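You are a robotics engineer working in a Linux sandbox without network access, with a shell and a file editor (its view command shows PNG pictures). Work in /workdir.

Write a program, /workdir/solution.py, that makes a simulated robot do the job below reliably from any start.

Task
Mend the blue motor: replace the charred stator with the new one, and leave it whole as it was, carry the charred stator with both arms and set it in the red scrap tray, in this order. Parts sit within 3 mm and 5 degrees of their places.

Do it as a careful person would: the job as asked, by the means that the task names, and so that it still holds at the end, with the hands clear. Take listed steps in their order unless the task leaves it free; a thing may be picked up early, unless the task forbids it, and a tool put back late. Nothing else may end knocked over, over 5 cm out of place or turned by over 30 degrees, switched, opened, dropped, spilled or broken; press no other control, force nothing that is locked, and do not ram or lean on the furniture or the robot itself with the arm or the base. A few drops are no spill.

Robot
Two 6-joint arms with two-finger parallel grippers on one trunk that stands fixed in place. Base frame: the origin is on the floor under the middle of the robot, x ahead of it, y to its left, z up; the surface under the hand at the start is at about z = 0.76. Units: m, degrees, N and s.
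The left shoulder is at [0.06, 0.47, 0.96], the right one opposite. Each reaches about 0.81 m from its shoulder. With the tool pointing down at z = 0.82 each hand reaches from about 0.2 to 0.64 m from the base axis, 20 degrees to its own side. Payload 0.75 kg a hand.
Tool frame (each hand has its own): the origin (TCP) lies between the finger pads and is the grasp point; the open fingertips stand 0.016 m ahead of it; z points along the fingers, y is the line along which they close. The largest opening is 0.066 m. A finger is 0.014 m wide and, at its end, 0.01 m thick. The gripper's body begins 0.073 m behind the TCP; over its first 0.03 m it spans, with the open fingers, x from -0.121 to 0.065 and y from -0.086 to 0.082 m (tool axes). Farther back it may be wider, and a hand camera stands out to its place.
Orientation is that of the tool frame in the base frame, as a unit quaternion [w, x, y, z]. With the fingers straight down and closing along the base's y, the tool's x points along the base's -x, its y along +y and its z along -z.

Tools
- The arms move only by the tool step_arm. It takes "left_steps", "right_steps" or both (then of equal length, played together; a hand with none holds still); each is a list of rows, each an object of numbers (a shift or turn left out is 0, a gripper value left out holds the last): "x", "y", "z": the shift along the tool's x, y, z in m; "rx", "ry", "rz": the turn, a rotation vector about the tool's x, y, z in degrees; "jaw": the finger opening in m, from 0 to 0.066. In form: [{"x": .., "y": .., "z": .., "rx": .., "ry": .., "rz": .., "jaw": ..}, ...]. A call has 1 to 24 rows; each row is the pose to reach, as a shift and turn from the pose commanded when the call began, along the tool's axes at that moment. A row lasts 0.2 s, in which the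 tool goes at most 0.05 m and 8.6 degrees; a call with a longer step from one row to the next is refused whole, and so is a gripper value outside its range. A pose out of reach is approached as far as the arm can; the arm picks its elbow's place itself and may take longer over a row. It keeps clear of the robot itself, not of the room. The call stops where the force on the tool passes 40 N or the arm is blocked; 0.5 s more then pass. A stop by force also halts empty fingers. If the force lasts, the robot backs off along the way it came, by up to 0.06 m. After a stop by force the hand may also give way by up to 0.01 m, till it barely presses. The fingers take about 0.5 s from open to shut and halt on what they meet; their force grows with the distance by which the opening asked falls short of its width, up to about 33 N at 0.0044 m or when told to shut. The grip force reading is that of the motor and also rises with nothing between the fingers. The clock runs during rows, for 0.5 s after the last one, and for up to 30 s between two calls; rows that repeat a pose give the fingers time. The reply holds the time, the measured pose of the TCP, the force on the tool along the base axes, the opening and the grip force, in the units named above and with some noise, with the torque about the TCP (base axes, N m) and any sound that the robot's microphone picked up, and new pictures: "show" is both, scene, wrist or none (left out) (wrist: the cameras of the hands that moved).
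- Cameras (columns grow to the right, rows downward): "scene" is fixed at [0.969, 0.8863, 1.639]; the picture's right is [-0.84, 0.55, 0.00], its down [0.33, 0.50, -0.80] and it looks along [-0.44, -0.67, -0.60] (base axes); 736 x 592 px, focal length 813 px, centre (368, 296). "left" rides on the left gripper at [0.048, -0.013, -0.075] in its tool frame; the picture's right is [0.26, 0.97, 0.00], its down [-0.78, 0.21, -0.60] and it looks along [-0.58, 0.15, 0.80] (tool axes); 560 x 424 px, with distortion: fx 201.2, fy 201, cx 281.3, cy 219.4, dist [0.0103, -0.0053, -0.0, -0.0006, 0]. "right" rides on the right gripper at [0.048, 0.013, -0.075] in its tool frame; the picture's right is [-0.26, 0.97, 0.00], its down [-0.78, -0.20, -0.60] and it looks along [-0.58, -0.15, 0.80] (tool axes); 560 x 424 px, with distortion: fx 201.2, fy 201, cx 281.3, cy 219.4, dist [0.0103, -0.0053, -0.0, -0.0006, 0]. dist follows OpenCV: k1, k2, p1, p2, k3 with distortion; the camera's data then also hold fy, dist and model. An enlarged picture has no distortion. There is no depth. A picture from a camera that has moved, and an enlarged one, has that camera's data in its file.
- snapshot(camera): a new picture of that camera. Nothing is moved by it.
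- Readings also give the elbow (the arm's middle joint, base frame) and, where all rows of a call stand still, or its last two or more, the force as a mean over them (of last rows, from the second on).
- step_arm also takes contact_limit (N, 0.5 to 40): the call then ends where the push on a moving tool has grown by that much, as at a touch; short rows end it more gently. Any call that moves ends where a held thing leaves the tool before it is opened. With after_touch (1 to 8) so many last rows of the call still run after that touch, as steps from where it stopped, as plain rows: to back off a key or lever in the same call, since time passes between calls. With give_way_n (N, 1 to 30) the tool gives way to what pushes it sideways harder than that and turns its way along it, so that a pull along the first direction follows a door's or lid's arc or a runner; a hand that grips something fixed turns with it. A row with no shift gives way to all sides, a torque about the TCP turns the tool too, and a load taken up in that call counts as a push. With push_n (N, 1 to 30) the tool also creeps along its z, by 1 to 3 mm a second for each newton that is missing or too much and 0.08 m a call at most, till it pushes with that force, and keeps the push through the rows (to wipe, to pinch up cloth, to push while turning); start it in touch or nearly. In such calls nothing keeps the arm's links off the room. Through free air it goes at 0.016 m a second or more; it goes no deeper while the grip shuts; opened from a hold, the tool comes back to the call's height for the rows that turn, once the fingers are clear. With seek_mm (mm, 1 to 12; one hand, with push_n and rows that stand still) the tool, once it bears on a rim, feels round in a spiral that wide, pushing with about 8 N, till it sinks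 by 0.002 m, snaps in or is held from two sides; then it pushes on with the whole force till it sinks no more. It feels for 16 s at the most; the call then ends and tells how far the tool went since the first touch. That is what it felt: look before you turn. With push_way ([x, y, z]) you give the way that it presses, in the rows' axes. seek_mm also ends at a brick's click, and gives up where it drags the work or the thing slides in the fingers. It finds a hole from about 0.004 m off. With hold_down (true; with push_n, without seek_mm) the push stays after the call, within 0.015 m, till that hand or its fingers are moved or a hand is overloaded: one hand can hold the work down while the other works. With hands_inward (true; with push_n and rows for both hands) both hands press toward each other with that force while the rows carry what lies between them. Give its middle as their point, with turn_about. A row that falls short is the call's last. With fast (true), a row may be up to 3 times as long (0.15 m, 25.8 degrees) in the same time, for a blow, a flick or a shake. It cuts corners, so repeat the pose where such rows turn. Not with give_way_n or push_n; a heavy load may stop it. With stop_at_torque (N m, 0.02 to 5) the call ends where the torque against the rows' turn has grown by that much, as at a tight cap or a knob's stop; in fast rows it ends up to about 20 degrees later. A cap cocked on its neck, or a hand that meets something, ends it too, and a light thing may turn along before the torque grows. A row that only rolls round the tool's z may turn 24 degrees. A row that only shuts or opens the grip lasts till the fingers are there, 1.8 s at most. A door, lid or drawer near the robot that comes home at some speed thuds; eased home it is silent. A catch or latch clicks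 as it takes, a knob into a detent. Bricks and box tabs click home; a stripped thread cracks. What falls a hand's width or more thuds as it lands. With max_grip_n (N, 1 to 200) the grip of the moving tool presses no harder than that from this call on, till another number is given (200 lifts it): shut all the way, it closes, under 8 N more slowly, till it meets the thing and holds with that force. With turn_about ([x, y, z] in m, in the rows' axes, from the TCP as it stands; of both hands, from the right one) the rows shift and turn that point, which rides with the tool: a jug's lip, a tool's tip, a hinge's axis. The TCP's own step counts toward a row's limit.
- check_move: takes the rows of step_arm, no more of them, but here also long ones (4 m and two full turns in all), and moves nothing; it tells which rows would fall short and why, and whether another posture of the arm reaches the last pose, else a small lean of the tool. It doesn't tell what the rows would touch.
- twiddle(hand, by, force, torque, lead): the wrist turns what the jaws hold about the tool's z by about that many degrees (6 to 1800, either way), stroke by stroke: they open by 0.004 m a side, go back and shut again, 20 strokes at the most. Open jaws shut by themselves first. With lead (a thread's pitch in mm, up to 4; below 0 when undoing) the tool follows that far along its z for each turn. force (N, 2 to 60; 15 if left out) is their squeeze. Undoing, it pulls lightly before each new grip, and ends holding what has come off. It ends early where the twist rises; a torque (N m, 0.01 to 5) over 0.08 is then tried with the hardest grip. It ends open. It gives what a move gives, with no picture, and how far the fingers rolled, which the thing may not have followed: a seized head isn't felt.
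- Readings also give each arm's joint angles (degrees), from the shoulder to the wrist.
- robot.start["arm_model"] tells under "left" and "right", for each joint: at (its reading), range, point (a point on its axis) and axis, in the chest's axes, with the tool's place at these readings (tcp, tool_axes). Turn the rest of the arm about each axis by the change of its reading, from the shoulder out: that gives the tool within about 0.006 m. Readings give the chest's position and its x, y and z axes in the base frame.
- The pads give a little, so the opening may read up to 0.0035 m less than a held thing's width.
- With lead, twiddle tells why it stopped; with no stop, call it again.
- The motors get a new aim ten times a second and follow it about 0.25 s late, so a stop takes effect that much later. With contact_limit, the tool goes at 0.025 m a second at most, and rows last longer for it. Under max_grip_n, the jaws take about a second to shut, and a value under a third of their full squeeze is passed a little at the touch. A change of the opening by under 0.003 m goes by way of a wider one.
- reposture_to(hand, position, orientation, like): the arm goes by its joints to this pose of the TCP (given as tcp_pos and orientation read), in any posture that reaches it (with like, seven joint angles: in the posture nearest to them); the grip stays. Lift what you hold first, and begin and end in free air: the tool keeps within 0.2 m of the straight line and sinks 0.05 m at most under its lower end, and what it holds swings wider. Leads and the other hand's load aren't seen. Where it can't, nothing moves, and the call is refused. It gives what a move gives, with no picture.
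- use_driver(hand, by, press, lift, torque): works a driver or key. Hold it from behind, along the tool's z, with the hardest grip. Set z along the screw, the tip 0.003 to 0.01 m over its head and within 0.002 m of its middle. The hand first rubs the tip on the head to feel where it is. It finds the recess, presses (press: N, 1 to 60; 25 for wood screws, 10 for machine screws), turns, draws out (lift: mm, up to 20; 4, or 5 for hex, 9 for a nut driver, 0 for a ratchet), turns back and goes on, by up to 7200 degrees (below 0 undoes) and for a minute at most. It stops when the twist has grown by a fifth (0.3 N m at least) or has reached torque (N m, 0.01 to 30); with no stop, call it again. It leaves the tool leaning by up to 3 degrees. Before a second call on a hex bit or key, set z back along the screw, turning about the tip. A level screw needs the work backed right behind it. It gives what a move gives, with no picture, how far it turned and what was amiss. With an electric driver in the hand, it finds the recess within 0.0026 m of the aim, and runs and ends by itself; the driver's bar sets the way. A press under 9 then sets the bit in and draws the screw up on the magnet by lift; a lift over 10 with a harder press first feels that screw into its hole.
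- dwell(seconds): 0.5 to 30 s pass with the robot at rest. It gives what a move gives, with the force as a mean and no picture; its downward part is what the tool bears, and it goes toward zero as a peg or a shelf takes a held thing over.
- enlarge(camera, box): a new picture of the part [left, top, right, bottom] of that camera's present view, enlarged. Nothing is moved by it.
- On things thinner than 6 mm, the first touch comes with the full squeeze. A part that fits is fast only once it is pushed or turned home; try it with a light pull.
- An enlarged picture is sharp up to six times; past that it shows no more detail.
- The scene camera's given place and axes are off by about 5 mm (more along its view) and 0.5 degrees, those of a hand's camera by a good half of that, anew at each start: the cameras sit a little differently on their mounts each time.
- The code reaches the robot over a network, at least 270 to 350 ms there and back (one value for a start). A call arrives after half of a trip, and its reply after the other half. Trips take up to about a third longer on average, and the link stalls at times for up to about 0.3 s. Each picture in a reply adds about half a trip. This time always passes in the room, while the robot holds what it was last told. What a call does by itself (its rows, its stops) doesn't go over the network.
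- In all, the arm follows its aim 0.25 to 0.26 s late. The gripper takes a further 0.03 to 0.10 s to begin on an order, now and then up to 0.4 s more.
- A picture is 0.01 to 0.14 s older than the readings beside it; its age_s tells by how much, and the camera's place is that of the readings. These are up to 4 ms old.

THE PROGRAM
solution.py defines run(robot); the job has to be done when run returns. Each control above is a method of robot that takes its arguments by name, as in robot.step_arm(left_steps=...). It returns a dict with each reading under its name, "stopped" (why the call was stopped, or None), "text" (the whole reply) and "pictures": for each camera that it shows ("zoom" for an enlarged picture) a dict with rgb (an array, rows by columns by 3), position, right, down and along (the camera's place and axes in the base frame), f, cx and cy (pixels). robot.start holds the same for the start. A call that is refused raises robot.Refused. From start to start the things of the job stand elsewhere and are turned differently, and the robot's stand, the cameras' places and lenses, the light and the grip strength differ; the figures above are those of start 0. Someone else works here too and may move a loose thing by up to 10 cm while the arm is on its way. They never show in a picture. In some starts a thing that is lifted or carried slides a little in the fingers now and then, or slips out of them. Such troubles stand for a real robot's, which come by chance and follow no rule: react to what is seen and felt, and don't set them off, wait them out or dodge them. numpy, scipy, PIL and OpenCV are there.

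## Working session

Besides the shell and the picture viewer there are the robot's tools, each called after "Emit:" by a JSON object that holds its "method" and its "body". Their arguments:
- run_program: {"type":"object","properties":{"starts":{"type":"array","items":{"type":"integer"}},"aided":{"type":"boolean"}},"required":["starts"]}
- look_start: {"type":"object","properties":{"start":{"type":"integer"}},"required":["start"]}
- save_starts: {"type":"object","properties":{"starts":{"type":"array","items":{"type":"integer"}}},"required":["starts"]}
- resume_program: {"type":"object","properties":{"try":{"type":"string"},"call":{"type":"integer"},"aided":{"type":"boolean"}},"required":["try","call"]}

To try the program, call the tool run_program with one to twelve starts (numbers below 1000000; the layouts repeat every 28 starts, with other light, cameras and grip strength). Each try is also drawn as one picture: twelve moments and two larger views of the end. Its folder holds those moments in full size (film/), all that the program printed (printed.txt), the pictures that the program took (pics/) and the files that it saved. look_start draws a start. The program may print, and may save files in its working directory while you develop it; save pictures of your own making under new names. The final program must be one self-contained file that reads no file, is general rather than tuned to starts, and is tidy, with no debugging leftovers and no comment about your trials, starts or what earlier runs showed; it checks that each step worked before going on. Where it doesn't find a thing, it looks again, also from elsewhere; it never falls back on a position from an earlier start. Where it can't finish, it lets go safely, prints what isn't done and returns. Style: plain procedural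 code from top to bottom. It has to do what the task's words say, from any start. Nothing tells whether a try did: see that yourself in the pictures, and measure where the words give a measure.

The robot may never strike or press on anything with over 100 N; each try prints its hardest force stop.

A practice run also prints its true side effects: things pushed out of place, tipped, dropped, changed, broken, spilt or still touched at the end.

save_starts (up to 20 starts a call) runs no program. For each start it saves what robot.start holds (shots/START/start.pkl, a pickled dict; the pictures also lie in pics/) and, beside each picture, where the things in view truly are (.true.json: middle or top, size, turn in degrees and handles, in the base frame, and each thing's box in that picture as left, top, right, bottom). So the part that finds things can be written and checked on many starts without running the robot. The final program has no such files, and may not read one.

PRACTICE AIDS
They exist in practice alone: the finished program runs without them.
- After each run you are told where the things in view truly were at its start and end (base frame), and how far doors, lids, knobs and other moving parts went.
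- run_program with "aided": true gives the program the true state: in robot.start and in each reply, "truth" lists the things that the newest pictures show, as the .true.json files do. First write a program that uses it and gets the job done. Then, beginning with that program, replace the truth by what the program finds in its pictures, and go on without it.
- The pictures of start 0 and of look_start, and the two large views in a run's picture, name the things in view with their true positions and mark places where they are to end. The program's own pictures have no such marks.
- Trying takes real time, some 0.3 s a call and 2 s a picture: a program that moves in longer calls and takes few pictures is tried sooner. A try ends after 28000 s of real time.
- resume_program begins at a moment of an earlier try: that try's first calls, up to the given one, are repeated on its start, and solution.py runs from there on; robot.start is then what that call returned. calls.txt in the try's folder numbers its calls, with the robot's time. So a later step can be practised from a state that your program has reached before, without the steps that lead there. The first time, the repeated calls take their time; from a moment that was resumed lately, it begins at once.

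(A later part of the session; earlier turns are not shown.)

View /workdir/runs/074_start630/film/08_632s.png

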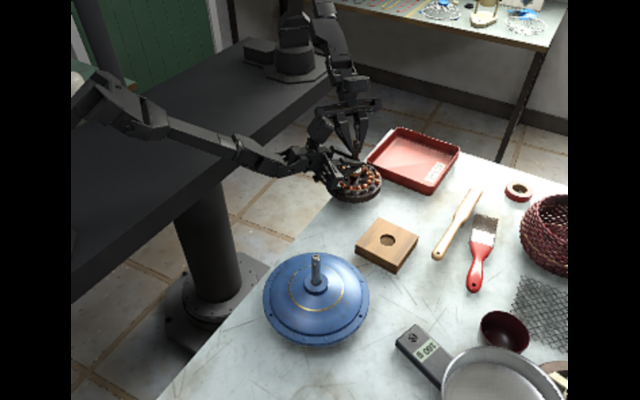

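```bash
cd /workdir; for r in 049_start107 049_start110 062_start492; do echo "=== $r"; n=$(grep -n "other arm" runs/$r/log.txt | head -1 | cut -d: -f1); grep -n "^==" runs/$r/log.txt | awk -F: -v n=$n '$1<n' | tail -1 | cut -c1-60; sed -n "$((n-7)),$((n+3))p" runs/$r/log.txt | sed -E 's/ +/ /g' | cut -c1-260; done; echo; sed -n 178,200p runs/075_start630/log.txt | sed -E 's/ +/ /g' | cut -c1-240; echo; sed -n 180,192p runs/075_start632/log.txt | sed -E 's/ +/ /g' | cut -c1-240
```

```text
=== 049_start107
124:== gripped call 161 t=240.8 top  [ 0.55  -0.367  0.76 ] 
 g 162 [ 0.4762 -0.1439 0.7651] l F[ 2 -6 -6] lag[ 5 -4 35] o14.4 r F[ 4 4 -12] lag[ 5 5 30] o14.8 T char [ 0.474 -0.146 0.7645] y-94 t1 | bott [ 0.474 -0.145 0.76 ] y-92 t0
 g 163 [ 0.4772 -0.1441 0.7745] l F[ 8 -12 -8] lag[ 4 -3 41] o14.4 r F[ 10 7 -12] lag[ 5 6 36] o14.8 T char [ 0.475 -0.146 0.7745] y-94 t1 | bott [ 0.474 -0.146 0.76 ] y-92 t0
 g 164 [ 0.4776 -0.1414 0.7848] l F[ 8 -13 -14] lag[ 6 -5 53] o14.4 r F[ 2 1 -6] lag[ 4 3 22] o13.3 T char [ 0.473 -0.144 0.7715] y-93 t1 | bott [ 0.474 -0.146 0.76 ] y-92 t0
slid -0.025700000000000056
 STOP 250.7 stopped in row 4 (right hand): the held thing left the tool; the commanded pose is now the measured one
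 g 166 [ 0.4787 -0.1402 0.7831] l F[ 0 1 -1] lag[0 0 0] o14.4 r F[2 2 2] lag[0 0 0] o0.0 T char [ 0.474 -0.143 0.7715] y-92 t1 | bott [ 0.474 -0.146 0.76 ] y-92 t0
Trouble: a hand doesn't get to its place
 STOP 262.9 stopped in row 2 (right hand): the force on the tool passed its limit at 40 N (the readings are from after the stop) (hand on the other arm); the commanded pose is now the measured one
 g 174 [ 0.4802 -0.135 0.7598] l F[0 2 0] lag[0 0 0] o14.4 r F[-5 -4 5] lag[0 0 0] o39.8 T char [ 0.475 -0.139 0.7725] y-90 t2 | bott [ 0.474 -0.143 0.76 ] y-91 t0
slid 0.024800000000000155
== take_out_charred call 178 t=269.0 top [ 0.55 -0.367 0.76 ] y-93 t0 | bott [ 0.474 -0.143 0.76 ] y-91 t0 | char [ 0.477 -0.152 0.7685] y-90 t10 | new [0.587 0.005 0.7805] y-91 t0 | rest [0.587 0.005 0.76 ] y-89 t0 | red [0.553 0.291 0.7595] y-90 t0
=== 049_start110
368:== gripped call 402 t=640.9 top  [ 0.512 -0.203  0.796] 
slid 0.022800000000000042
 g 409 [0.428 0.0154 0.7916] l F[-8 8 -7] lag[ 5 -7 24] o14.2 r F[ 5 8 -8] lag[ 3 1 28] o14.4 T char [0.426 0.015 0.7915] y-87 t1 | bott [ 0.512 -0.203 0.76 ] y-95 t0
 STOP 660.8 stopped in row 12 (left hand): the held thing left the tool; the commanded pose is now the measured one
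 g 410 [ 0.4243 -0.024 0.7869] l F[-1 1 0] lag[0 0 0] o0.0 r F[ 0 1 -6] lag[0 0 0] o14.4 T char [ 0.419 -0.026 0.7775] y-89 t3 | bott [ 0.512 -0.203 0.76 ] y-95 t0
Trouble: a hand doesn't get to its place
 g 418 [ 0.4166 -0.0387 0.7503] l F[-8 12 32] lag[-22 15 -69] o39.5 r F[ 0 -3 -30] lag[ 4 15 40] o14.4 T char [ 0.415 -0.039 0.7605] y-90 t1 | bott [ 0.512 -0.203 0.76 ] y-95 t0
slid -0.017900000000000027
 STOP 675.1 stopped in row 3 (left hand): the force on the tool passed its limit at 40 N (the readings are from after the stop) (hand on the other arm); the commanded pose is now the measured one
 g 420 [ 0.42 -0.0371 0.7411] l F[ 1 -1 6] lag[ 0 2 -6] o40.0 r F[-7 -8 9] lag[ 0 1 -6] o14.4 T char [ 0.418 -0.038 0.7605] y-90 t2 | bott [ 0.512 -0.203 0.76 ] y-95 t0
== make_way call 424 t=683.6 top [ 0.512 -0.203 0.796] y-95 t0 | bott [ 0.512 -0.203 0.76 ] y-95 t0 | char [ 0.416 -0.039 0.7595] y-91 t0 | new [ 0.512 -0.203 0.7645] y-94 t0 | rest [ 0.579 -0.008 0.76 ] y-54 t0 | red [0.537 0.274 0.7595] y-86 t0
 V 95 c429 scene stator 1.19 [ 0.4192 -0.038 0.7602] lean [ 0. -0.]
=== 062_start492
197:== put_in_new call 203 t=358.6 top  [ 0.637 -0.356  0.76
 V 49 c214 hand stator 1.12 [ 0.6673 -0.0232 0.7878] lean [-0.3 -0.7]
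 fingers left 0.0395 [ 2.2 -2.2 -1.7] 0.88
 V 50 c215 hand stator 1.15 [ 0.6604 -0.0181 0.7808] lean [ 0. -1.2]
 fingers right 0.04 [ 0.9 0.8 -0. ] 0.97
 V 51 c217 hand stator 0.97 0.96 0.97 [ 0.6706 -0.0269 0.7866] lean [0. 0.3]
 fingers left 0.0395 [ 1.7 -2.2 -1.7] 0.87
 V 52 c218 hand stator 1.12 [ 0.6632 -0.0188 0.7837] lean [-0. -0.2]
 STOP 393.2 stopped in row 2 (left hand): the force on the tool passed its limit at 40 N (the readings are from after the stop) (hand on the other arm); the commanded pose is now the measured one
Trouble: a hand met something (stopped in row 2 (left hand): the force on the tool passed its limit at 40 N (the readings are from after the stop) (hand on the other arm); the commanded pose is now the measured one)
== put_in_new call 225 t=399.9 top [ 0.637 -0.356 0.76 ] y-125 t0 | bott [ 0.558 -0.124 0.76 ] y-103 t0 | char [0.558 0.115 0.7595] y-94 t0 | new [ 0.667 -0.014 0.7895] y-73 t0 | rest [0.665 0.023 0.76 ] y-73 t0 | red [0.617 0.314 0.7595] y-92 t0
 V 53 c230 scene housing 1.24 [ 0.5587 -0.1279 0.7584] lean [-0. 0.1]

 g 204 [ 0.5764 -0.0018 0.7822] l F[-1 0 -8] lag[ 6 -4 45] o14.7 r F[ 9 8 -13] lag[ 6 2 45] o14.3 T new [0.574 0.003 0.7815] y-97 t1 | bott [ 0.477 -0.131 0.76 ] y-84 t0
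 g 205 [ 0.5812 -0.0044 0.7908] l F[-9 7 -7] lag[ 7 -4 39] o14.7 r F[ 5 6 -8] lag[ 6 2 39] o14.3 T new [0.579 0. 0.7905] y-98 t1 | bott [ 0.477 -0.131 0.76 ] y-84 t0
 g 206 [ 0.586 -0.0072 0.8024] l F[-9 8 -8] lag[ 7 -4 36] o14.7 r F[ 1 2 -5] lag[ 6 2 37] o14.3 T new [ 0.584 -0.002 0.8015] y-99 t1 | bott [ 0.477 -0.131 0.76 ] y-84 t0
 g 207 [ 0.5907 -0.0105 0.8134] l F[-11 11 -9] lag[ 6 -3 37] o14.7 r F[ 2 1 -7] lag[ 5 2 37] o14.3 T new [ 0.589 -0.006 0.8125] y-99 t0 | bott [ 0.477 -0.131 0.76 ] y-84 t0
 g 208 [ 0.5951 -0.0147 0.8243] l F[-12 10 -9] lag[ 5 -3 37] o14.7 r F[ 1 2 -6] lag[ 4 2 37] o14.3 T new [ 0.594 -0.009 0.8235] y-100 t0 | bott [ 0.477 -0.131 0.76 ] y-84 t0
 g 209 [ 0.5766 -0.0413 0.8277] l F[-9 7 -7] lag[ 2 -4 33] o14.7 r F[ 9 8 -9] lag[ 2 1 34] o14.3 T new [ 0.575 -0.036 0.8265] y-102 t1 | bott [ 0.477 -0.131 0.76 ] y-84 t0
 g 210 [ 0.5536 -0.0682 0.825 ] l F[-9 10 -6] lag[ 3 -4 32] o14.7 r F[ 7 6 -8] lag[ 2 1 33] o14.3 T new [ 0.552 -0.062 0.8245] y-104 t0 | bott [ 0.477 -0.131 0.76 ] y-84 t0
 g 211 [ 0.529 -0.095 0.824] l F[-8 7 0] lag[ 2 -3 23] o14.4 r F[ 9 7 -14] lag[ 5 1 42] o14.3 T new [ 0.526 -0.088 0.8145] y-105 t2 | bott [ 0.477 -0.131 0.76 ] y-84 t0
slid 0.01880000000000004
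uneven -0.019
 STOP 360.9 stopped in row 12 (left hand): the held thing left the tool; the commanded pose is now the measured one
 g 213 [ 0.504 -0.1164 0.8113] l F[ 4 -6 1] lag[0 0 0] o0.0 r F[-3 -3 -2] lag[0 0 0] o14.4 T new [ 0.498 -0.11 0.7945] y-106 t1 | bott [ 0.477 -0.131 0.76 ] y-84 t0
regrip l t=374.2 p=[ 0.4915 -0.1142 0.9261] a=[-57 -3 0] F=[-1 1 15] o=0.0145 lag=[ -8 4 -40] w=12
 g 224 [ 0.4995 -0.1142 0.8194] l F[ 11 -13 -5] lag[-7 -6 26] o14.5 r F[ 7 5 -16] lag[-1 3 26] o14.3 T new [ 0.498 -0.114 0.8175] y-107 t1 | bott [ 0.477 -0.131 0.76 ] y-84 t0
 g 225 [ 0.4795 -0.1319 0.8263] l F[-3 5 -7] lag[-7 -9 22] o14.4 r F[ 6 5 -15] lag[ 0 1 22] o14.3 T new [ 0.478 -0.131 0.8245] y-108 t0 | bott [ 0.477 -0.131 0.76 ] y-84 t0
== over call 225 t=382.3 top [ 0.554 -0.366 0.76 ] y-84 t0 | bott [ 0.477 -0.131 0.76 ] y-84 t0 | char [0.472 0.106 0.7595] y-75 t0 | new [ 0.478 -0.131 0.8245] y-108 t0 | rest [0.578 0. 0.76 ] y-96 t0 | red [0.56 0.293 0.7595] y-91 t0
 g 226 [ 0.4801 -0.1339 0.8299] l F[-4 6 -1] lag[-7 -8 6] o14.4 r F[ 0 1 -5] lag[0 1 7] o14.3 T new [ 0.478 -0.133 0.8275] y-108 t0 | bott [ 0.477 -0.131 0.76 ] y-84 t0
 g 227 [ 0.4852 -0.1353 0.8303] l F[-8 14 -3] lag[-5 -7 6] o14.4 r F[-6 -4 -2] lag[3 2 6] o14.3 T new [ 0.483 -0.135 0.8285] y-108 t1 | bott [ 0.477 -0.131 0.76 ] y-84 t0
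 g 228 [ 0.484 -0.1337 0.824 ] l F[ 9 -12 0] lag[-6 -3 12] o14.4 r F[-5 -4 -8] lag[ 2 7 13] o14.3 T new [ 0.482 -0.133 0.8215] y-108 t1 | bott [ 0.477 -0.131 0.76 ] y-84 t0
 g 230 [ 0.4817 -0.1338 0.8213] l F[ 1 -1 -2] lag[-9 -7 3] o14.4 r F[ 1 0 -5] lag[-2 3 3] o14.3 T new [ 0.479 -0.133 0.8195] y-109 t1 | bott [ 0.477 -0.131 0.76 ] y-84 t0
 g 231 [ 0.4793 -0.133 0.8105] l F[-5 10 -3] lag[-8 -7 2] o14.4 r F[-4 -3 -4] lag[0 1 2] o14.3 T new [ 0.477 -0.132 0.8085] y-109 t2 | bott [ 0.477 -0.131 0.76 ] y-84 t0
 g 232 [ 0.4792 -0.1342 0.7983] l F[ 1 0 -1] lag[-8 -7 2] o14.4 r F[-4 -2 0] lag[0 2 2] o14.3 T new [ 0.476 -0.133 0.7965] y-109 t1 | bott [ 0.477 -0.131 0.76 ] y-84 t0
 g 233 [ 0.4796 -0.1345 0.7852] l F[ 0 1 -2] lag[-8 -7 3] o14.4 r F[-6 -3 1] lag[0 2 3] o14.3 T new [ 0.477 -0.133 0.7825] y-109 t1 | bott [ 0.477 -0.131 0.76 ] y-84 t0

 g 195 [0.6411 0.013 0.8061] l F[-17 13 -9] lag[ 6 -4 39] o14.5 r F[ 1 1 -5] lag[ 6 0 41] o14.5 T new [0.64 0.019 0.8055] y-73 t0 | bott [ 0.536 -0.113 0.76 ] y-108 t0
 g 196 [0.6447 0.01 0.8141] l F[-17 12 -8] lag[ 4 -4 39] o14.5 r F[ 7 6 -5] lag[ 5 1 41] o14.5 T new [0.644 0.016 0.8135] y-73 t0 | bott [ 0.536 -0.113 0.76 ] y-108 t0
 g 197 [0.6474 0.0077 0.8219] l F[-18 13 -10] lag[ 4 -4 39] o14.5 r F[ 3 4 -6] lag[ 4 1 41] o14.5 T new [0.646 0.014 0.8215] y-73 t0 | bott [ 0.536 -0.113 0.76 ] y-108 t0
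 g 198 [ 0.6304 -0.0215 0.8264] l F[-14 12 -9] lag[ 2 -4 37] o14.5 r F[11 10 -7] lag[ 2 1 39] o14.5 T new [ 0.629 -0.015 0.8255] y-76 t0 | bott [ 0.536 -0.113 0.76 ] y-108 t0
 g 199 [ 0.61 -0.0504 0.8249] l F[-16 15 -8] lag[ 2 -4 36] o14.5 r F[ 9 8 -8] lag[ 2 2 38] o14.5 T new [ 0.609 -0.043 0.8245] y-79 t0 | bott [ 0.536 -0.113 0.76 ] y-108 t0
 g 200 [ 0.5893 -0.0783 0.8259] l F[-15 16 -8] lag[ 1 -4 34] o14.5 r F[ 9 6 -9] lag[ 1 3 36] o14.4 T new [ 0.588 -0.071 0.8255] y-81 t0 | bott [ 0.536 -0.113 0.76 ] y-108 t0
 g 201 [ 0.566 -0.105 0.8248] l F[-13 14 -6] lag[ 1 -4 33] o14.5 r F[ 9 6 -9] lag[ 1 3 35] o14.4 T new [ 0.565 -0.098 0.8245] y-84 t1 | bott [ 0.536 -0.113 0.76 ] y-108 t0
 STOP 344.6 stopped in row 11 (left hand): the force on the tool passed its limit at 40 N (the readings are from after the stop); the commanded pose is now the measured one
 g 202 [ 0.5365 -0.1205 0.7915] l F[-2 3 -5] lag[0 0 0] o14.5 r F[-6 -3 -1] lag[0 0 0] o14.4 T new [ 0.535 -0.113 0.7905] y-86 t2 | bott [ 0.536 -0.113 0.76 ] y-108 t0
 g 203 [ 0.5376 -0.1223 0.7964] l F[-8 8 -7] lag[ 2 -2 17] o14.5 r F[ 6 6 -10] lag[ 1 -1 17] o14.4 T new [ 0.536 -0.114 0.7955] y-86 t2 | bott [ 0.536 -0.113 0.76 ] y-108 t0
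 g 204 [ 0.5418 -0.1262 0.823 ] l F[-13 15 -9] lag[ 1 -1 12] o14.5 r F[ 5 4 -7] lag[-1 0 13] o14.4 T new [ 0.541 -0.119 0.8225] y-87 t1 | bott [ 0.536 -0.113 0.76 ] y-108 t0
 g 205 [ 0.5353 -0.1205 0.816 ] l F[ 14 -19 -3] lag[ 3 2 20] o14.5 r F[ 1 0 -12] lag[ 2 3 21] o14.4 T new [ 0.534 -0.114 0.8155] y-86 t1 | bott [ 0.536 -0.113 0.76 ] y-108 t0
 g 206 [ 0.5386 -0.1202 0.8288] l F[-15 17 -9] lag[ 3 -1 13] o14.5 r F[ 1 2 -6] lag[ 1 -1 14] o14.4 T new [ 0.538 -0.112 0.8285] y-87 t1 | bott [ 0.536 -0.113 0.76 ] y-108 t0
```

```bash
cd /workdir; cat dev/dbg.py; cat dev/e0.py; cat dev/mk.sh
```

```text
# ---- development only
np.set_printoptions(precision=4,suppress=True,linewidth=200)
TRUTH={};COUNT=[0]
TOP,BOT,CH,NEW,REST_,TRAY_='blue fan top cover','blue fan bottom cover','charred stator','new stator','stator rest','red scrap tray'
NAMES={'motor':TOP,'cover':TOP,'housing':BOT,'charred stator':CH,'new stator':NEW,'rest':REST_,'tray':TRAY_}
import builtins,pickle,base64
def print(*a):
    with open('log.txt','a') as f: builtins.print(*a,file=f)
def log_reply(r):
    for t in r.get('truth') or []: TRUTH[t['name']]=t
    if r.get('stopped'): print('   STOP',r['time'],r['stopped'][:200])
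    for l in r.get('text','').split('\n'):
        if l and not re.match(r'(time|left_|right_|chest|left joints|right joints|picture|truth|stops so|stopped in)',l): r.get('time') and print('   TEXT',r['time'],l[:200])
def tfoot(n):
    t=TRUTH[n];return np.array([t['centre'][0],t['centre'][1],t['centre'][2]-t['size'][2]/2])
def tline(*names):
    return ' | '.join(f"{n.replace('blue fan ','').replace('stator rest','rest')[:4]} {tfoot(n)} y{TRUTH[n].get('yaw'):.0f} t{TRUTH[n].get('tilt')}" for n in names if n in TRUTH)
def tr(*names): print('     T',tline(*names))
def force(h): return np.array(now[h+'_wrist_force'])
def rep(h,tag='',*more):
    p,R=true_tool(h)
    print(f"{tag} {h[0]} t={now['time']} p={p} a={wrist_angles(h,(p,R)).round().astype(int)} F={force(h).round().astype(int)} o={opening(h)} lag={((aim[h][0]-p)*1000).round().astype(int)} w={now[h+'_joint angles'][5]:.0f}",*more)
def log_glide(load):
    print(f"  g {CALLS[0]} {carried(load)}",*[f"{h[0]} F{force(h).round().astype(int)} lag{((aim[h][0]-tool(h)[0])*1000).round().astype(int)} o{opening(h)*1000:.1f}" for h in load['hands']],'T',tline(NAMES[load['name']],BOT))
def log_found(name,pose):
    print('   FOUND',name,pose[0],f'y{yaw_of(pose):.1f} t{lean_of(pose):.1f}','T',tline(NAMES[name.replace('gripped ','')]))
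def shape_name(shape): return next((k for k,v in dict(motor=MOTOR,cover=COVER,housing=HOUSING,stator=STATOR,seated=SEATED,rest=REST,tray=TRAY).items() if v is shape),'fingers')
def show(view,items,tag='',*info):
    if tag=='fingers': return
    tag=('hand ' if 'dist' in view else 'scene ')+tag
    COUNT[0]+=1;scale=1.15 if view['rgb'].shape[1]<600 else 0.88
    im=cv2.resize(view['rgb'][...,::-1],None,fx=scale,fy=scale,interpolation=cv2.INTER_CUBIC)
    for k,(shape,pose) in enumerate(items):
        pts=outline(view,shape,pose)[0]
        for u in (project(view,placed(pose,pts))+0.5)*scale-0.5: cv2.circle(im,tuple(int(round(x*8)) for x in u),8,[(0,255,0),(0,255,255),(255,0,255),(255,255,0)][k%4],-1,cv2.LINE_AA,3)
    txt=f"{COUNT[0]} c{CALLS[0]} {tag} "+' '.join(f'{x:.2f}' for x in info)
    cv2.putText(im,txt,(3,im.shape[0]-8),0,0.55,(0,0,0),3);cv2.putText(im,txt,(3,im.shape[0]-8),0,0.55,(0,255,255),1)
    cv2.imwrite(f'v{COUNT[0]:03d}.jpg',im,[1,88])
    print('   V',txt,*[f'{p[0]} lean {np.degrees(p[1][:2,2]).round(1)}' for s,p in items])
RESUME=None;CALLS=[0]
class Proxy:
    def __init__(s,robot,n=0): s.robot=robot;s.n=n;s.start=robot.start;s.Refused=robot.Refused
    def __getattr__(s,name):
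        def f(**kw):
            blob=pickle.dumps(dict(places=places,homes=homes,aim=aim,fingers=fingers,slant=slant,world={k:v for k,v in world.items() if k!='view'},TRUTH=TRUTH,COUNT=COUNT[0]))
            with open('states.pkl','ab') as o: pickle.dump((s.n,blob),o)
            s.n+=1;CALLS[0]=s.n
            return getattr(s.robot,name)(**kw)
        return f
def mark(tag): print(f'== {tag} call {CALLS[0]} t={now["time"]}',tline(TOP,BOT,CH,NEW,REST_,TRAY_))
def resume(robot):
    n,blob=RESUME;st=pickle.loads(base64.b64decode(blob))
    aim.update(st['aim']);fingers.update(st.get('fingers') or {h:[m if isinstance(m,tuple) else (m,0.8)] for h,m in st['mount'].items()});slant.update(st['slant']);TRUTH.update(st['TRUTH']);COUNT[0]=st['COUNT'];world.update(dict(loose=True,round=0),**st['world']);places.update(st.get('places',{}));homes.update(st.get('homes',{}));CALLS[0]=n;note(robot.start)
    return Proxy(robot,n)
def begin(robot): return Proxy(robot)
def job_from(robot,name):
    robot=resume(robot);names=[s.__name__ for s,_ in JOB]
    for step,_ in JOB[names.index(name):]:
        if not see_through(robot,step): print('FAILED');return
    mark('end')

#!/bin/bash
cd /workdir/dev; cat p[0-9]_*.py dbg.py "$@" > ../solution.py; python3 -m py_compile ../solution.py
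```

```bash
cd /workdir; grep -H "^regrip" runs/*/log.txt | sed -E 's/ +/ /g; s/runs.//; s/.log.txt//' | cut -c1-170; echo; grep -h "^at shaft" runs/075_start630/log.txt | sed -E 's/ +/ /g' | cut -c1-170; grep -c "held thing left" runs/0[5-7]*/log.txt | grep -v ":0" | wc -l; ls runs/0[5-7]*/log.txt | wc -l
```

```text
041_start44:regrip l t=360.1 p=[ 0.5505 -0.0554 0.9407] a=[-56 1 0] F=[ 0 -1 1] o=0.0147 lag=[ 4 -1 36] w=22
042_start71:regrip r t=234.6 p=[0.4583 0.0288 0.9581] a=[-52 -1 -1] F=[6 8 1] o=0.0145 lag=[ 3 -3 7] w=14
042_start71:regrip r t=258.0 p=[0.4593 0.1197 0.9218] a=[-60 -1 0] F=[0 0 3] o=0.0 lag=[ -1 -2 -10] w=7
042_start76:regrip l t=607.2 p=[0.4791 0.0963 0.9113] a=[-44 -1 -1] F=[2 0 2] o=0.0145 lag=[ 0 -2 5] w=13
042_start76:regrip r t=732.0 p=[0.467 0.0148 0.9138] a=[-50 -2 0] F=[-3 -2 4] o=0.0142 lag=[-3 2 -9] w=12
043_start49:regrip r t=399.4 p=[ 0.4802 -0.1294 0.912 ] a=[-43 -3 -3] F=[-4 -4 1] o=0.0147 lag=[2 2 6] w=15
049_start107:regrip l t=688.9 p=[0.477 0.0944 0.8845] a=[-44 0 0] F=[1 0 5] o=0.0145 lag=[ 0 1 -2] w=12
049_start24:regrip r t=199.5 p=[ 0.4212 -0.1453 0.9039] a=[-39 0 0] F=[1 0 4] o=0.0145 lag=[-2 -2 -6] w=15
052_start113:regrip l t=326.4 p=[ 0.467 -0.118 0.9386] a=[-55 -1 0] F=[ 1 -4 7] o=0.0147 lag=[ 1 6 -18] w=22
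053_start121:regrip r t=271.3 p=[ 0.4745 -0.1391 0.9357] a=[-42 0 0] F=[-4 -4 0] o=0.0148 lag=[4 2 8] w=16
053_start123:regrip r t=230.8 p=[ 0.433 -0.1221 0.9229] a=[-42 -1 0] F=[-4 -4 1] o=0.0146 lag=[2 5 0] w=15
056_start314:regrip r t=194.9 p=[ 0.4251 -0.1459 0.9195] a=[-40 0 0] F=[-5 -5 1] o=0.0147 lag=[3 4 8] w=13
056_start322:regrip r t=246.5 p=[ 0.4773 -0.1182 0.9325] a=[-44 4 5] F=[-3 -4 2] o=0.0149 lag=[-2 5 -2] w=15
056_start327:regrip l t=648.6 p=[0.4653 0.0183 0.9031] a=[-47 2 1] F=[-2 2 5] o=0.0144 lag=[-9 -7 -1] w=8
064_start427:regrip l t=620.4 p=[0.4229 0.0225 0.8884] a=[-47 -1 -1] F=[1 5 4] o=0.0003 lag=[-14 -11 -5] w=8
064_start441:regrip r t=211.6 p=[ 0.4747 -0.1313 0.9124] a=[-43 -2 -2] F=[-5 -4 0] o=0.0146 lag=[4 3 8] w=15
075_start630:regrip r t=252.5 p=[ 0.4872 -0.1328 0.9245] a=[-42 3 4] F=[-6 -5 1] o=0.0146 lag=[2 4 8] w=17
075_start630:regrip l t=374.2 p=[ 0.4915 -0.1142 0.9261] a=[-57 -3 0] F=[-1 1 15] o=0.0145 lag=[ -8 4 -40] w=12

at shaft l t=72.0 p=[0.539 0.0167 0.88 ] a=[-52 -2 -2] F=[-7 6 2] o=0.0397 lag=[ 5 -3 12] w=3 [0.538 0.0164 0.88 ]
at shaft l t=104.5 p=[0.6015 0.0347 0.8784] a=[-55 -2 -1] F=[-7 6 1] o=0.0403 lag=[ 4 -1 13] w=3 [0.6009 0.035 0.8799]
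at shaft r t=226.5 p=[ 0.4842 -0.1388 0.8927] a=[-42 3 3] F=[ 1 1 -1] o=0.0404 lag=[ 2 2 12] w=10 [ 0.4853 -0.1387 0.895 ]
at shaft l t=226.5 p=[ 0.4807 -0.124 0.8617] a=[-76 -2 -1] F=[ 6 -10 -5] o=0.0399 lag=[ 3 -2 29] w=-24 [ 0.4827 -0.1235 0.8675]
at shaft l t=331.3 p=[0.5809 0.0152 0.9212] a=[-55 -2 -2] F=[-7 7 1] o=0.0403 lag=[ 4 -4 13] w=8 [0.5796 0.0134 0.9211]
at shaft r t=331.3 p=[ 0.5931 -0.0085 0.869 ] a=[-76 4 1] F=[-7 -7 2] o=0.0406 lag=[ 3 5 12] w=-25 [ 0.5928 -0.009 0.871 ]
at shaft l t=826.9 p=[0.4732 0.1093 0.8989] a=[-43 -2 -3] F=[-5 4 2] o=0.0404 lag=[ 3 -5 9] w=6 [0.4724 0.1077 0.8981]
at shaft r t=826.9 p=[0.4874 0.0943 0.8512] a=[-76 6 2] F=[-7 -8 4] o=0.0402 lag=[ 3 4 12] w=-24 [0.4884 0.0924 0.8514]
at shaft r t=935.1 p=[ 0.479 -0.0218 0.8899] a=[-48 5 4] F=[-3 -6 0] o=0.0404 lag=[ 2 6 12] w=8 [ 0.4779 -0.0225 0.8908]
at shaft l t=935.1 p=[ 0.4732 -0.0041 0.86 ] a=[-76 -3 -1] F=[-5 5 3] o=0.0396 lag=[ 1 -4 10] w=-41 [ 0.4728 -0.0037 0.861 ]
27
109
```

```bash
cd /workdir; sed -n 228,312p runs/075_start630/log.txt | grep -v "fingers right\|fingers left" | sed -E 's/ +/ /g; s/\[ /[/g; s/([\[ -])0\./\1./g' | cut -c1-190
```

```text
holes .0 21.424501
 T new [.477 -.132 .7645] y-84 t0 | bott [.477 -.132 .76 ] y-83 t0
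twist 1.7536375524030916 2.8790844678878784
== close_motor call 267 t=445.2 top [.554 -.366 .76 ] y-84 t0 | bott [.477 -.132 .76 ] y-83 t0 | char [.472 .106 .7595] y-75 t0 | new [.477 -.132 .7645] y-84 t0 | rest [.578 . .76 ] y-96 t0 
 V 55 c270 scene cover 1.23 [.5578 -.3693 .7643] lean [.1 .1]
 FOUND cover [.5562 -.3679 .76 ] y-83.5 t0.1 T top [.554 -.366 .76 ] y-84 t0
 V 56 c271 scene housing 1.27 [.4817 -.1369 .7624] lean [. .1]
 FOUND housing [.4805 -.1352 .76 ] y-83.5 t0.1 T bott [.477 -.132 .76 ] y-83 t0
 V 57 c272 scene stator 1.25 [.4815 -.1365 .7669] lean [.1 .1]
 FOUND new stator [.4806 -.1352 .765 ] y-106.6 t0.1 T new [.477 -.132 .7645] y-84 t0
 V 58 c275 hand cover 1.22 [.5529 -.3677 .7629] lean [.5 .5]
 V 59 c277 hand cover 1.26 [.5601 -.365 .7634] lean [-1.8 -.7]
 V 60 c279 hand cover .19 [.5748 -.3612 .7699] lean [-2.8 -.9]
Trouble: the right hand doesn't see the cover
== close_motor call 282 t=471.2 top [.648 -.337 .76 ] y-85 t0 | bott [.477 -.132 .76 ] y-83 t0 | char [.472 .106 .7595] y-75 t0 | new [.477 -.132 .7645] y-84 t0 | rest [.578 . .76 ] y-96 t0 
 V 61 c285 scene cover 1.24 [.6512 -.3395 .7638] lean [. .1]
 FOUND cover [.6503 -.338 .76 ] y-84.5 t0.1 T top [.648 -.337 .76 ] y-85 t0
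 V 62 c286 scene housing 1.27 [.4817 -.1369 .7624] lean [. .1]
 FOUND housing [.4805 -.1352 .76 ] y-83.5 t0.1 T bott [.477 -.132 .76 ] y-83 t0
 V 63 c287 scene stator 1.26 [.4815 -.1365 .7668] lean [.1 .1]
 FOUND new stator [.4806 -.1352 .765 ] y-106.6 t0.1 T new [.477 -.132 .7645] y-84 t0
 V 64 c290 hand cover 1.08 [.6455 -.3212 .7617] lean [.7 -4.3]
 V 65 c292 hand cover 1.20 [.6545 -.338 .7647] lean [-1.7 -.3]
 V 66 c294 hand cover 1.18 [.6505 -.3393 .764 ] lean [-.2 -.3]
down r t=493.0 p=[.6503 -.3392 .8108] a=[-12 -9 -37] F=[1 0 3] o=0.0552 lag=[3 -1 5] w=64
down r t=494.2 p=[.6513 -.3391 .8108] a=[-12 -9 -37] F=[-1 -1 8] o=0.0557 lag=[3 -2 -1] w=63
down r t=495.4 p=[.6538 -.3394 .8107] a=[-13 -10 -37] F=[4 0 16] o=0.056 lag=[-1 -2 -6] w=63
hub r t=497.2 p=[.6547 -.3391 .8111] a=[-13 -10 -36] F=[5 1 15] o=0.0434 lag=[-1 -2 -7] w=62 33.2
 V 67 c300 scene cover .59 .59 .59 [.6548 -.3393 .7639] lean [. .1]
 FOUND gripped cover [.6503 -.338 .76 ] y-84.5 t0.1 T top [.652 -.336 .76 ] y-85 t0
== cover gripped call 300 t=497.2 top [.652 -.336 .76 ] y-85 t0 | bott [.477 -.132 .76 ] y-83 t0 | char [.472 .106 .7595] y-75 t0 | new [.477 -.132 .7645] y-84 t0 | rest [.578 . .76 ] y-96 t
 g 301 [.6382 -.3417 .7656] r F[4 1 -8] lag[11 2 38] o42.3 T top [.639 -.341 .765] y-81 t1 | bott [.477 -.132 .76 ] y-83 t0
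 g 302 [.65 -.3387 .7797] r F[18 2 -6] lag[7 1 34] o42.3 T top [.653 -.337 .779] y-81 t3 | bott [.477 -.132 .76 ] y-83 t0
 g 303 [.6478 -.3386 .7889] r F[5 0 -9] lag[10 2 39] o42.3 T top [.65 -.337 .788] y-81 t3 | bott [.477 -.132 .76 ] y-83 t0
 g 304 [.6472 -.335 .7976] r F[-2 1 -10] lag[12 -1 39] o42.3 T top [.649 -.333 .796] y-81 t2 | bott [.477 -.132 .76 ] y-83 t0
 g 305 [.6474 -.3339 .8002] r F[5 1 -10] lag[14 -5 45] o42.3 T top [.649 -.332 .799] y-81 t3 | bott [.477 -.132 .76 ] y-83 t0
 g 306 [.649 -.3332 .8013] r F[15 4 -10] lag[14 -8 47] o42.3 T top [.651 -.331 .799] y-81 t3 | bott [.477 -.132 .76 ] y-83 t0
 g 307 [.6496 -.333 .8016] r F[9 3 -11] lag[15 -12 48] o42.3 T top [.652 -.331 .799] y-81 t3 | bott [.477 -.132 .76 ] y-83 t0
 g 308 [.6497 -.3335 .8019] r F[12 4 -10] lag[15 -15 48] o42.3 T top [.652 -.331 .8 ] y-80 t4 | bott [.477 -.132 .76 ] y-83 t0
 g 309 [.6492 -.3352 .8021] r F[2 3 -13] lag[16 -16 48] o42.3 T top [.651 -.333 .8 ] y-80 t3 | bott [.477 -.132 .76 ] y-83 t0
 g 310 [.6502 -.3356 .8026] r F[2 3 -11] lag[16 -18 47] o42.5 T top [.652 -.333 .8 ] y-81 t4 | bott [.477 -.132 .76 ] y-83 t0
 g 311 [.6505 -.3367 .8035] r F[6 4 -12] lag[16 -18 47] o42.5 T top [.652 -.334 .801] y-81 t4 | bott [.477 -.132 .76 ] y-83 t0
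 g 312 [.6507 -.3371 .804 ] r F[14 5 -12] lag[15 -19 48] o42.5 T top [.652 -.335 .801] y-81 t4 | bott [.477 -.132 .76 ] y-83 t0
 g 313 [.6503 -.3388 .8041] r F[4 3 -12] lag[15 -18 48] o42.5 T top [.652 -.336 .801] y-81 t4 | bott [.477 -.132 .76 ] y-83 t0
 g 314 [.6508 -.34 .8059] r F[-1 2 -12] lag[15 -16 46] o42.6 T top [.652 -.337 .803] y-81 t5 | bott [.477 -.132 .76 ] y-83 t0
 g 315 [.6516 -.34 .8069] r F[16 5 -10] lag[14 -15 47] o42.7 T top [.653 -.337 .804] y-81 t5 | bott [.477 -.132 .76 ] y-83 t0
 g 316 [.6519 -.3403 .8066] r F[25 7 -8] lag[13 -13 48] o42.7 T top [.653 -.337 .804] y-81 t6 | bott [.477 -.132 .76 ] y-83 t0
Trouble: the cover doesn't come up
 g 317 [.6512 -.341 .8069] r F[6 3 -12] lag[13 -12 48] o42.7 T top [.653 -.338 .804] y-80 t6 | bott [.477 -.132 .76 ] y-83 t0
 g 318 [.651 -.3411 .8089] r F[2 2 -12] lag[14 -12 46] o42.8 T top [.652 -.338 .806] y-81 t6 | bott [.477 -.132 .76 ] y-83 t0
 g 319 [.6514 -.3419 .8119] r F[1 2 -12] lag[14 -10 45] o42.9 T top [.652 -.339 .808] y-81 t7 | bott [.477 -.132 .76 ] y-83 t0
 g 320 [.6537 -.3427 .8189] r F[-2 1 -11] lag[12 -8 41] o43.4 T top [.654 -.339 .814] y-81 t10 | bott [.477 -.132 .76 ] y-83 t0
 g 321 [.6537 -.3434 .8197] r F[10 2 -10] lag[11 -6 47] o43.4 T top [.654 -.34 .815] y-81 t11 | bott [.477 -.132 .76 ] y-83 t0
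 g 322 [.6528 -.3434 .8208] r F[9 2 -11] lag[11 -4 47] o43.5 T top [.653 -.34 .816] y-81 t11 | bott [.477 -.132 .76 ] y-83 t0
 g 323 [.6523 -.3433 .8221] r F[8 2 -11] lag[10 -2 47] o43.5 T top [.653 -.34 .817] y-81 t11 | bott [.477 -.132 .76 ] y-83 t0
 g 324 [.6542 -.3398 .8304] r F[3 1 -8] lag[8 -3 40] o43.3 T top [.655 -.336 .824] y-81 t9 | bott [.477 -.132 .76 ] y-83 t0
 g 325 [.6536 -.3436 .8393] r F[4 1 -8] lag[7 0 39] o42.5 T top [.655 -.341 .832] y-80 t5 | bott [.477 -.132 .76 ] y-83 t0
 g 326 [.6552 -.344 .8534] r F[1 -1 -7] lag[5 3 34] o42.5 T top [.657 -.341 .845] y-80 t5 | bott [.477 -.132 .76 ] y-83 t0
 g 327 [.6538 -.3416 .8757] r F[-6 -1 -7] lag[4 3 26] o42.5 T top [.656 -.339 .868] y-81 t5 | bott [.477 -.132 .76 ] y-83 t0
 g 328 [.6536 -.3404 .907 ] r F[-15 -3 -6] lag[2 3 17] o42.5 T top [.656 -.338 .899] y-80 t5 | bott [.477 -.132 .76 ] y-83 t0
 g 329 [.653 -.3399 .9302] r F[-10 -2 -4] lag[2 2 15] o42.5 T top [.655 -.337 .922] y-81 t5 | bott [.477 -.132 .76 ] y-83 t0
 STOP 539.4 stopped in row 4 (right hand): the force on the tool passed its limit at 40 N (the readings are from after the stop); the commanded pose is now the measured one
 g 330 [.6373 -.3416 .8691] r F[-10 -2 -5] lag[0 0 0] o42.5 T top [.636 -.34 .861] y-81 t9 | bott [.477 -.132 .76 ] y-83 t0
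 g 331 [.638 -.342 .9022] r F[21 3 -2] lag[-1 0 15] o42.5 T top [.639 -.34 .895] y-81 t6 | bott [.477 -.132 .76 ] y-83 t0
 g 332 [.6372 -.3418 .9282] r F[1 1 -8] lag[0 0 16] o42.5 T top [.639 -.339 .921] y-81 t5 | bott [.477 -.132 .76 ] y-83 t0
 STOP 547.6 stopped in row 8 (right hand): the held thing left the tool; the commanded pose is now the measured one
 TEXT 547.6 heard: thud
 g 333 [.5785 -.3596 .9449] r F[-9 -2 -3] lag[0 0 0] o0.0 T top [.6 -.368 .76 ] y-81 t0 | bott [.477 -.132 .76 ] y-83 t0
Trouble: the cover slipped out of the fingers
== close_motor call 333 t=547.6 top [.6 -.368 .76 ] y-81 t0 | bott [.477 -.132 .76 ] y-83 t0 | char [.472 .106 .7595] y-75 t0 | new [.477 -.132 .7645] y-84 t0 | rest [.578 . .76 ] y-96 t0 | 
 V 68 c335 scene cover 1.21 [.6034 -.3708 .7633] lean [.1 .1]
 FOUND cover [.6024 -.3697 .76 ] y-81.0 t0.1 T top [.6 -.368 .76 ] y-81 t0
 V 69 c336 scene housing 1.27 [.4817 -.1369 .7624] lean [. .1]
 FOUND housing [.4805 -.1352 .76 ] y-83.5 t0.1 T bott [.477 -.132 .76 ] y-83 t0
 V 70 c337 scene stator 1.26 [.4815 -.1365 .7668] lean [.1 .1]
 FOUND new stator [.4806 -.1352 .765 ] y-106.6 t0.1 T new [.477 -.132 .7645] y-84 t0
 V 71 c340 hand cover 1.18 [.5983 -.3569 .7624] lean [.7 -3.4]
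```

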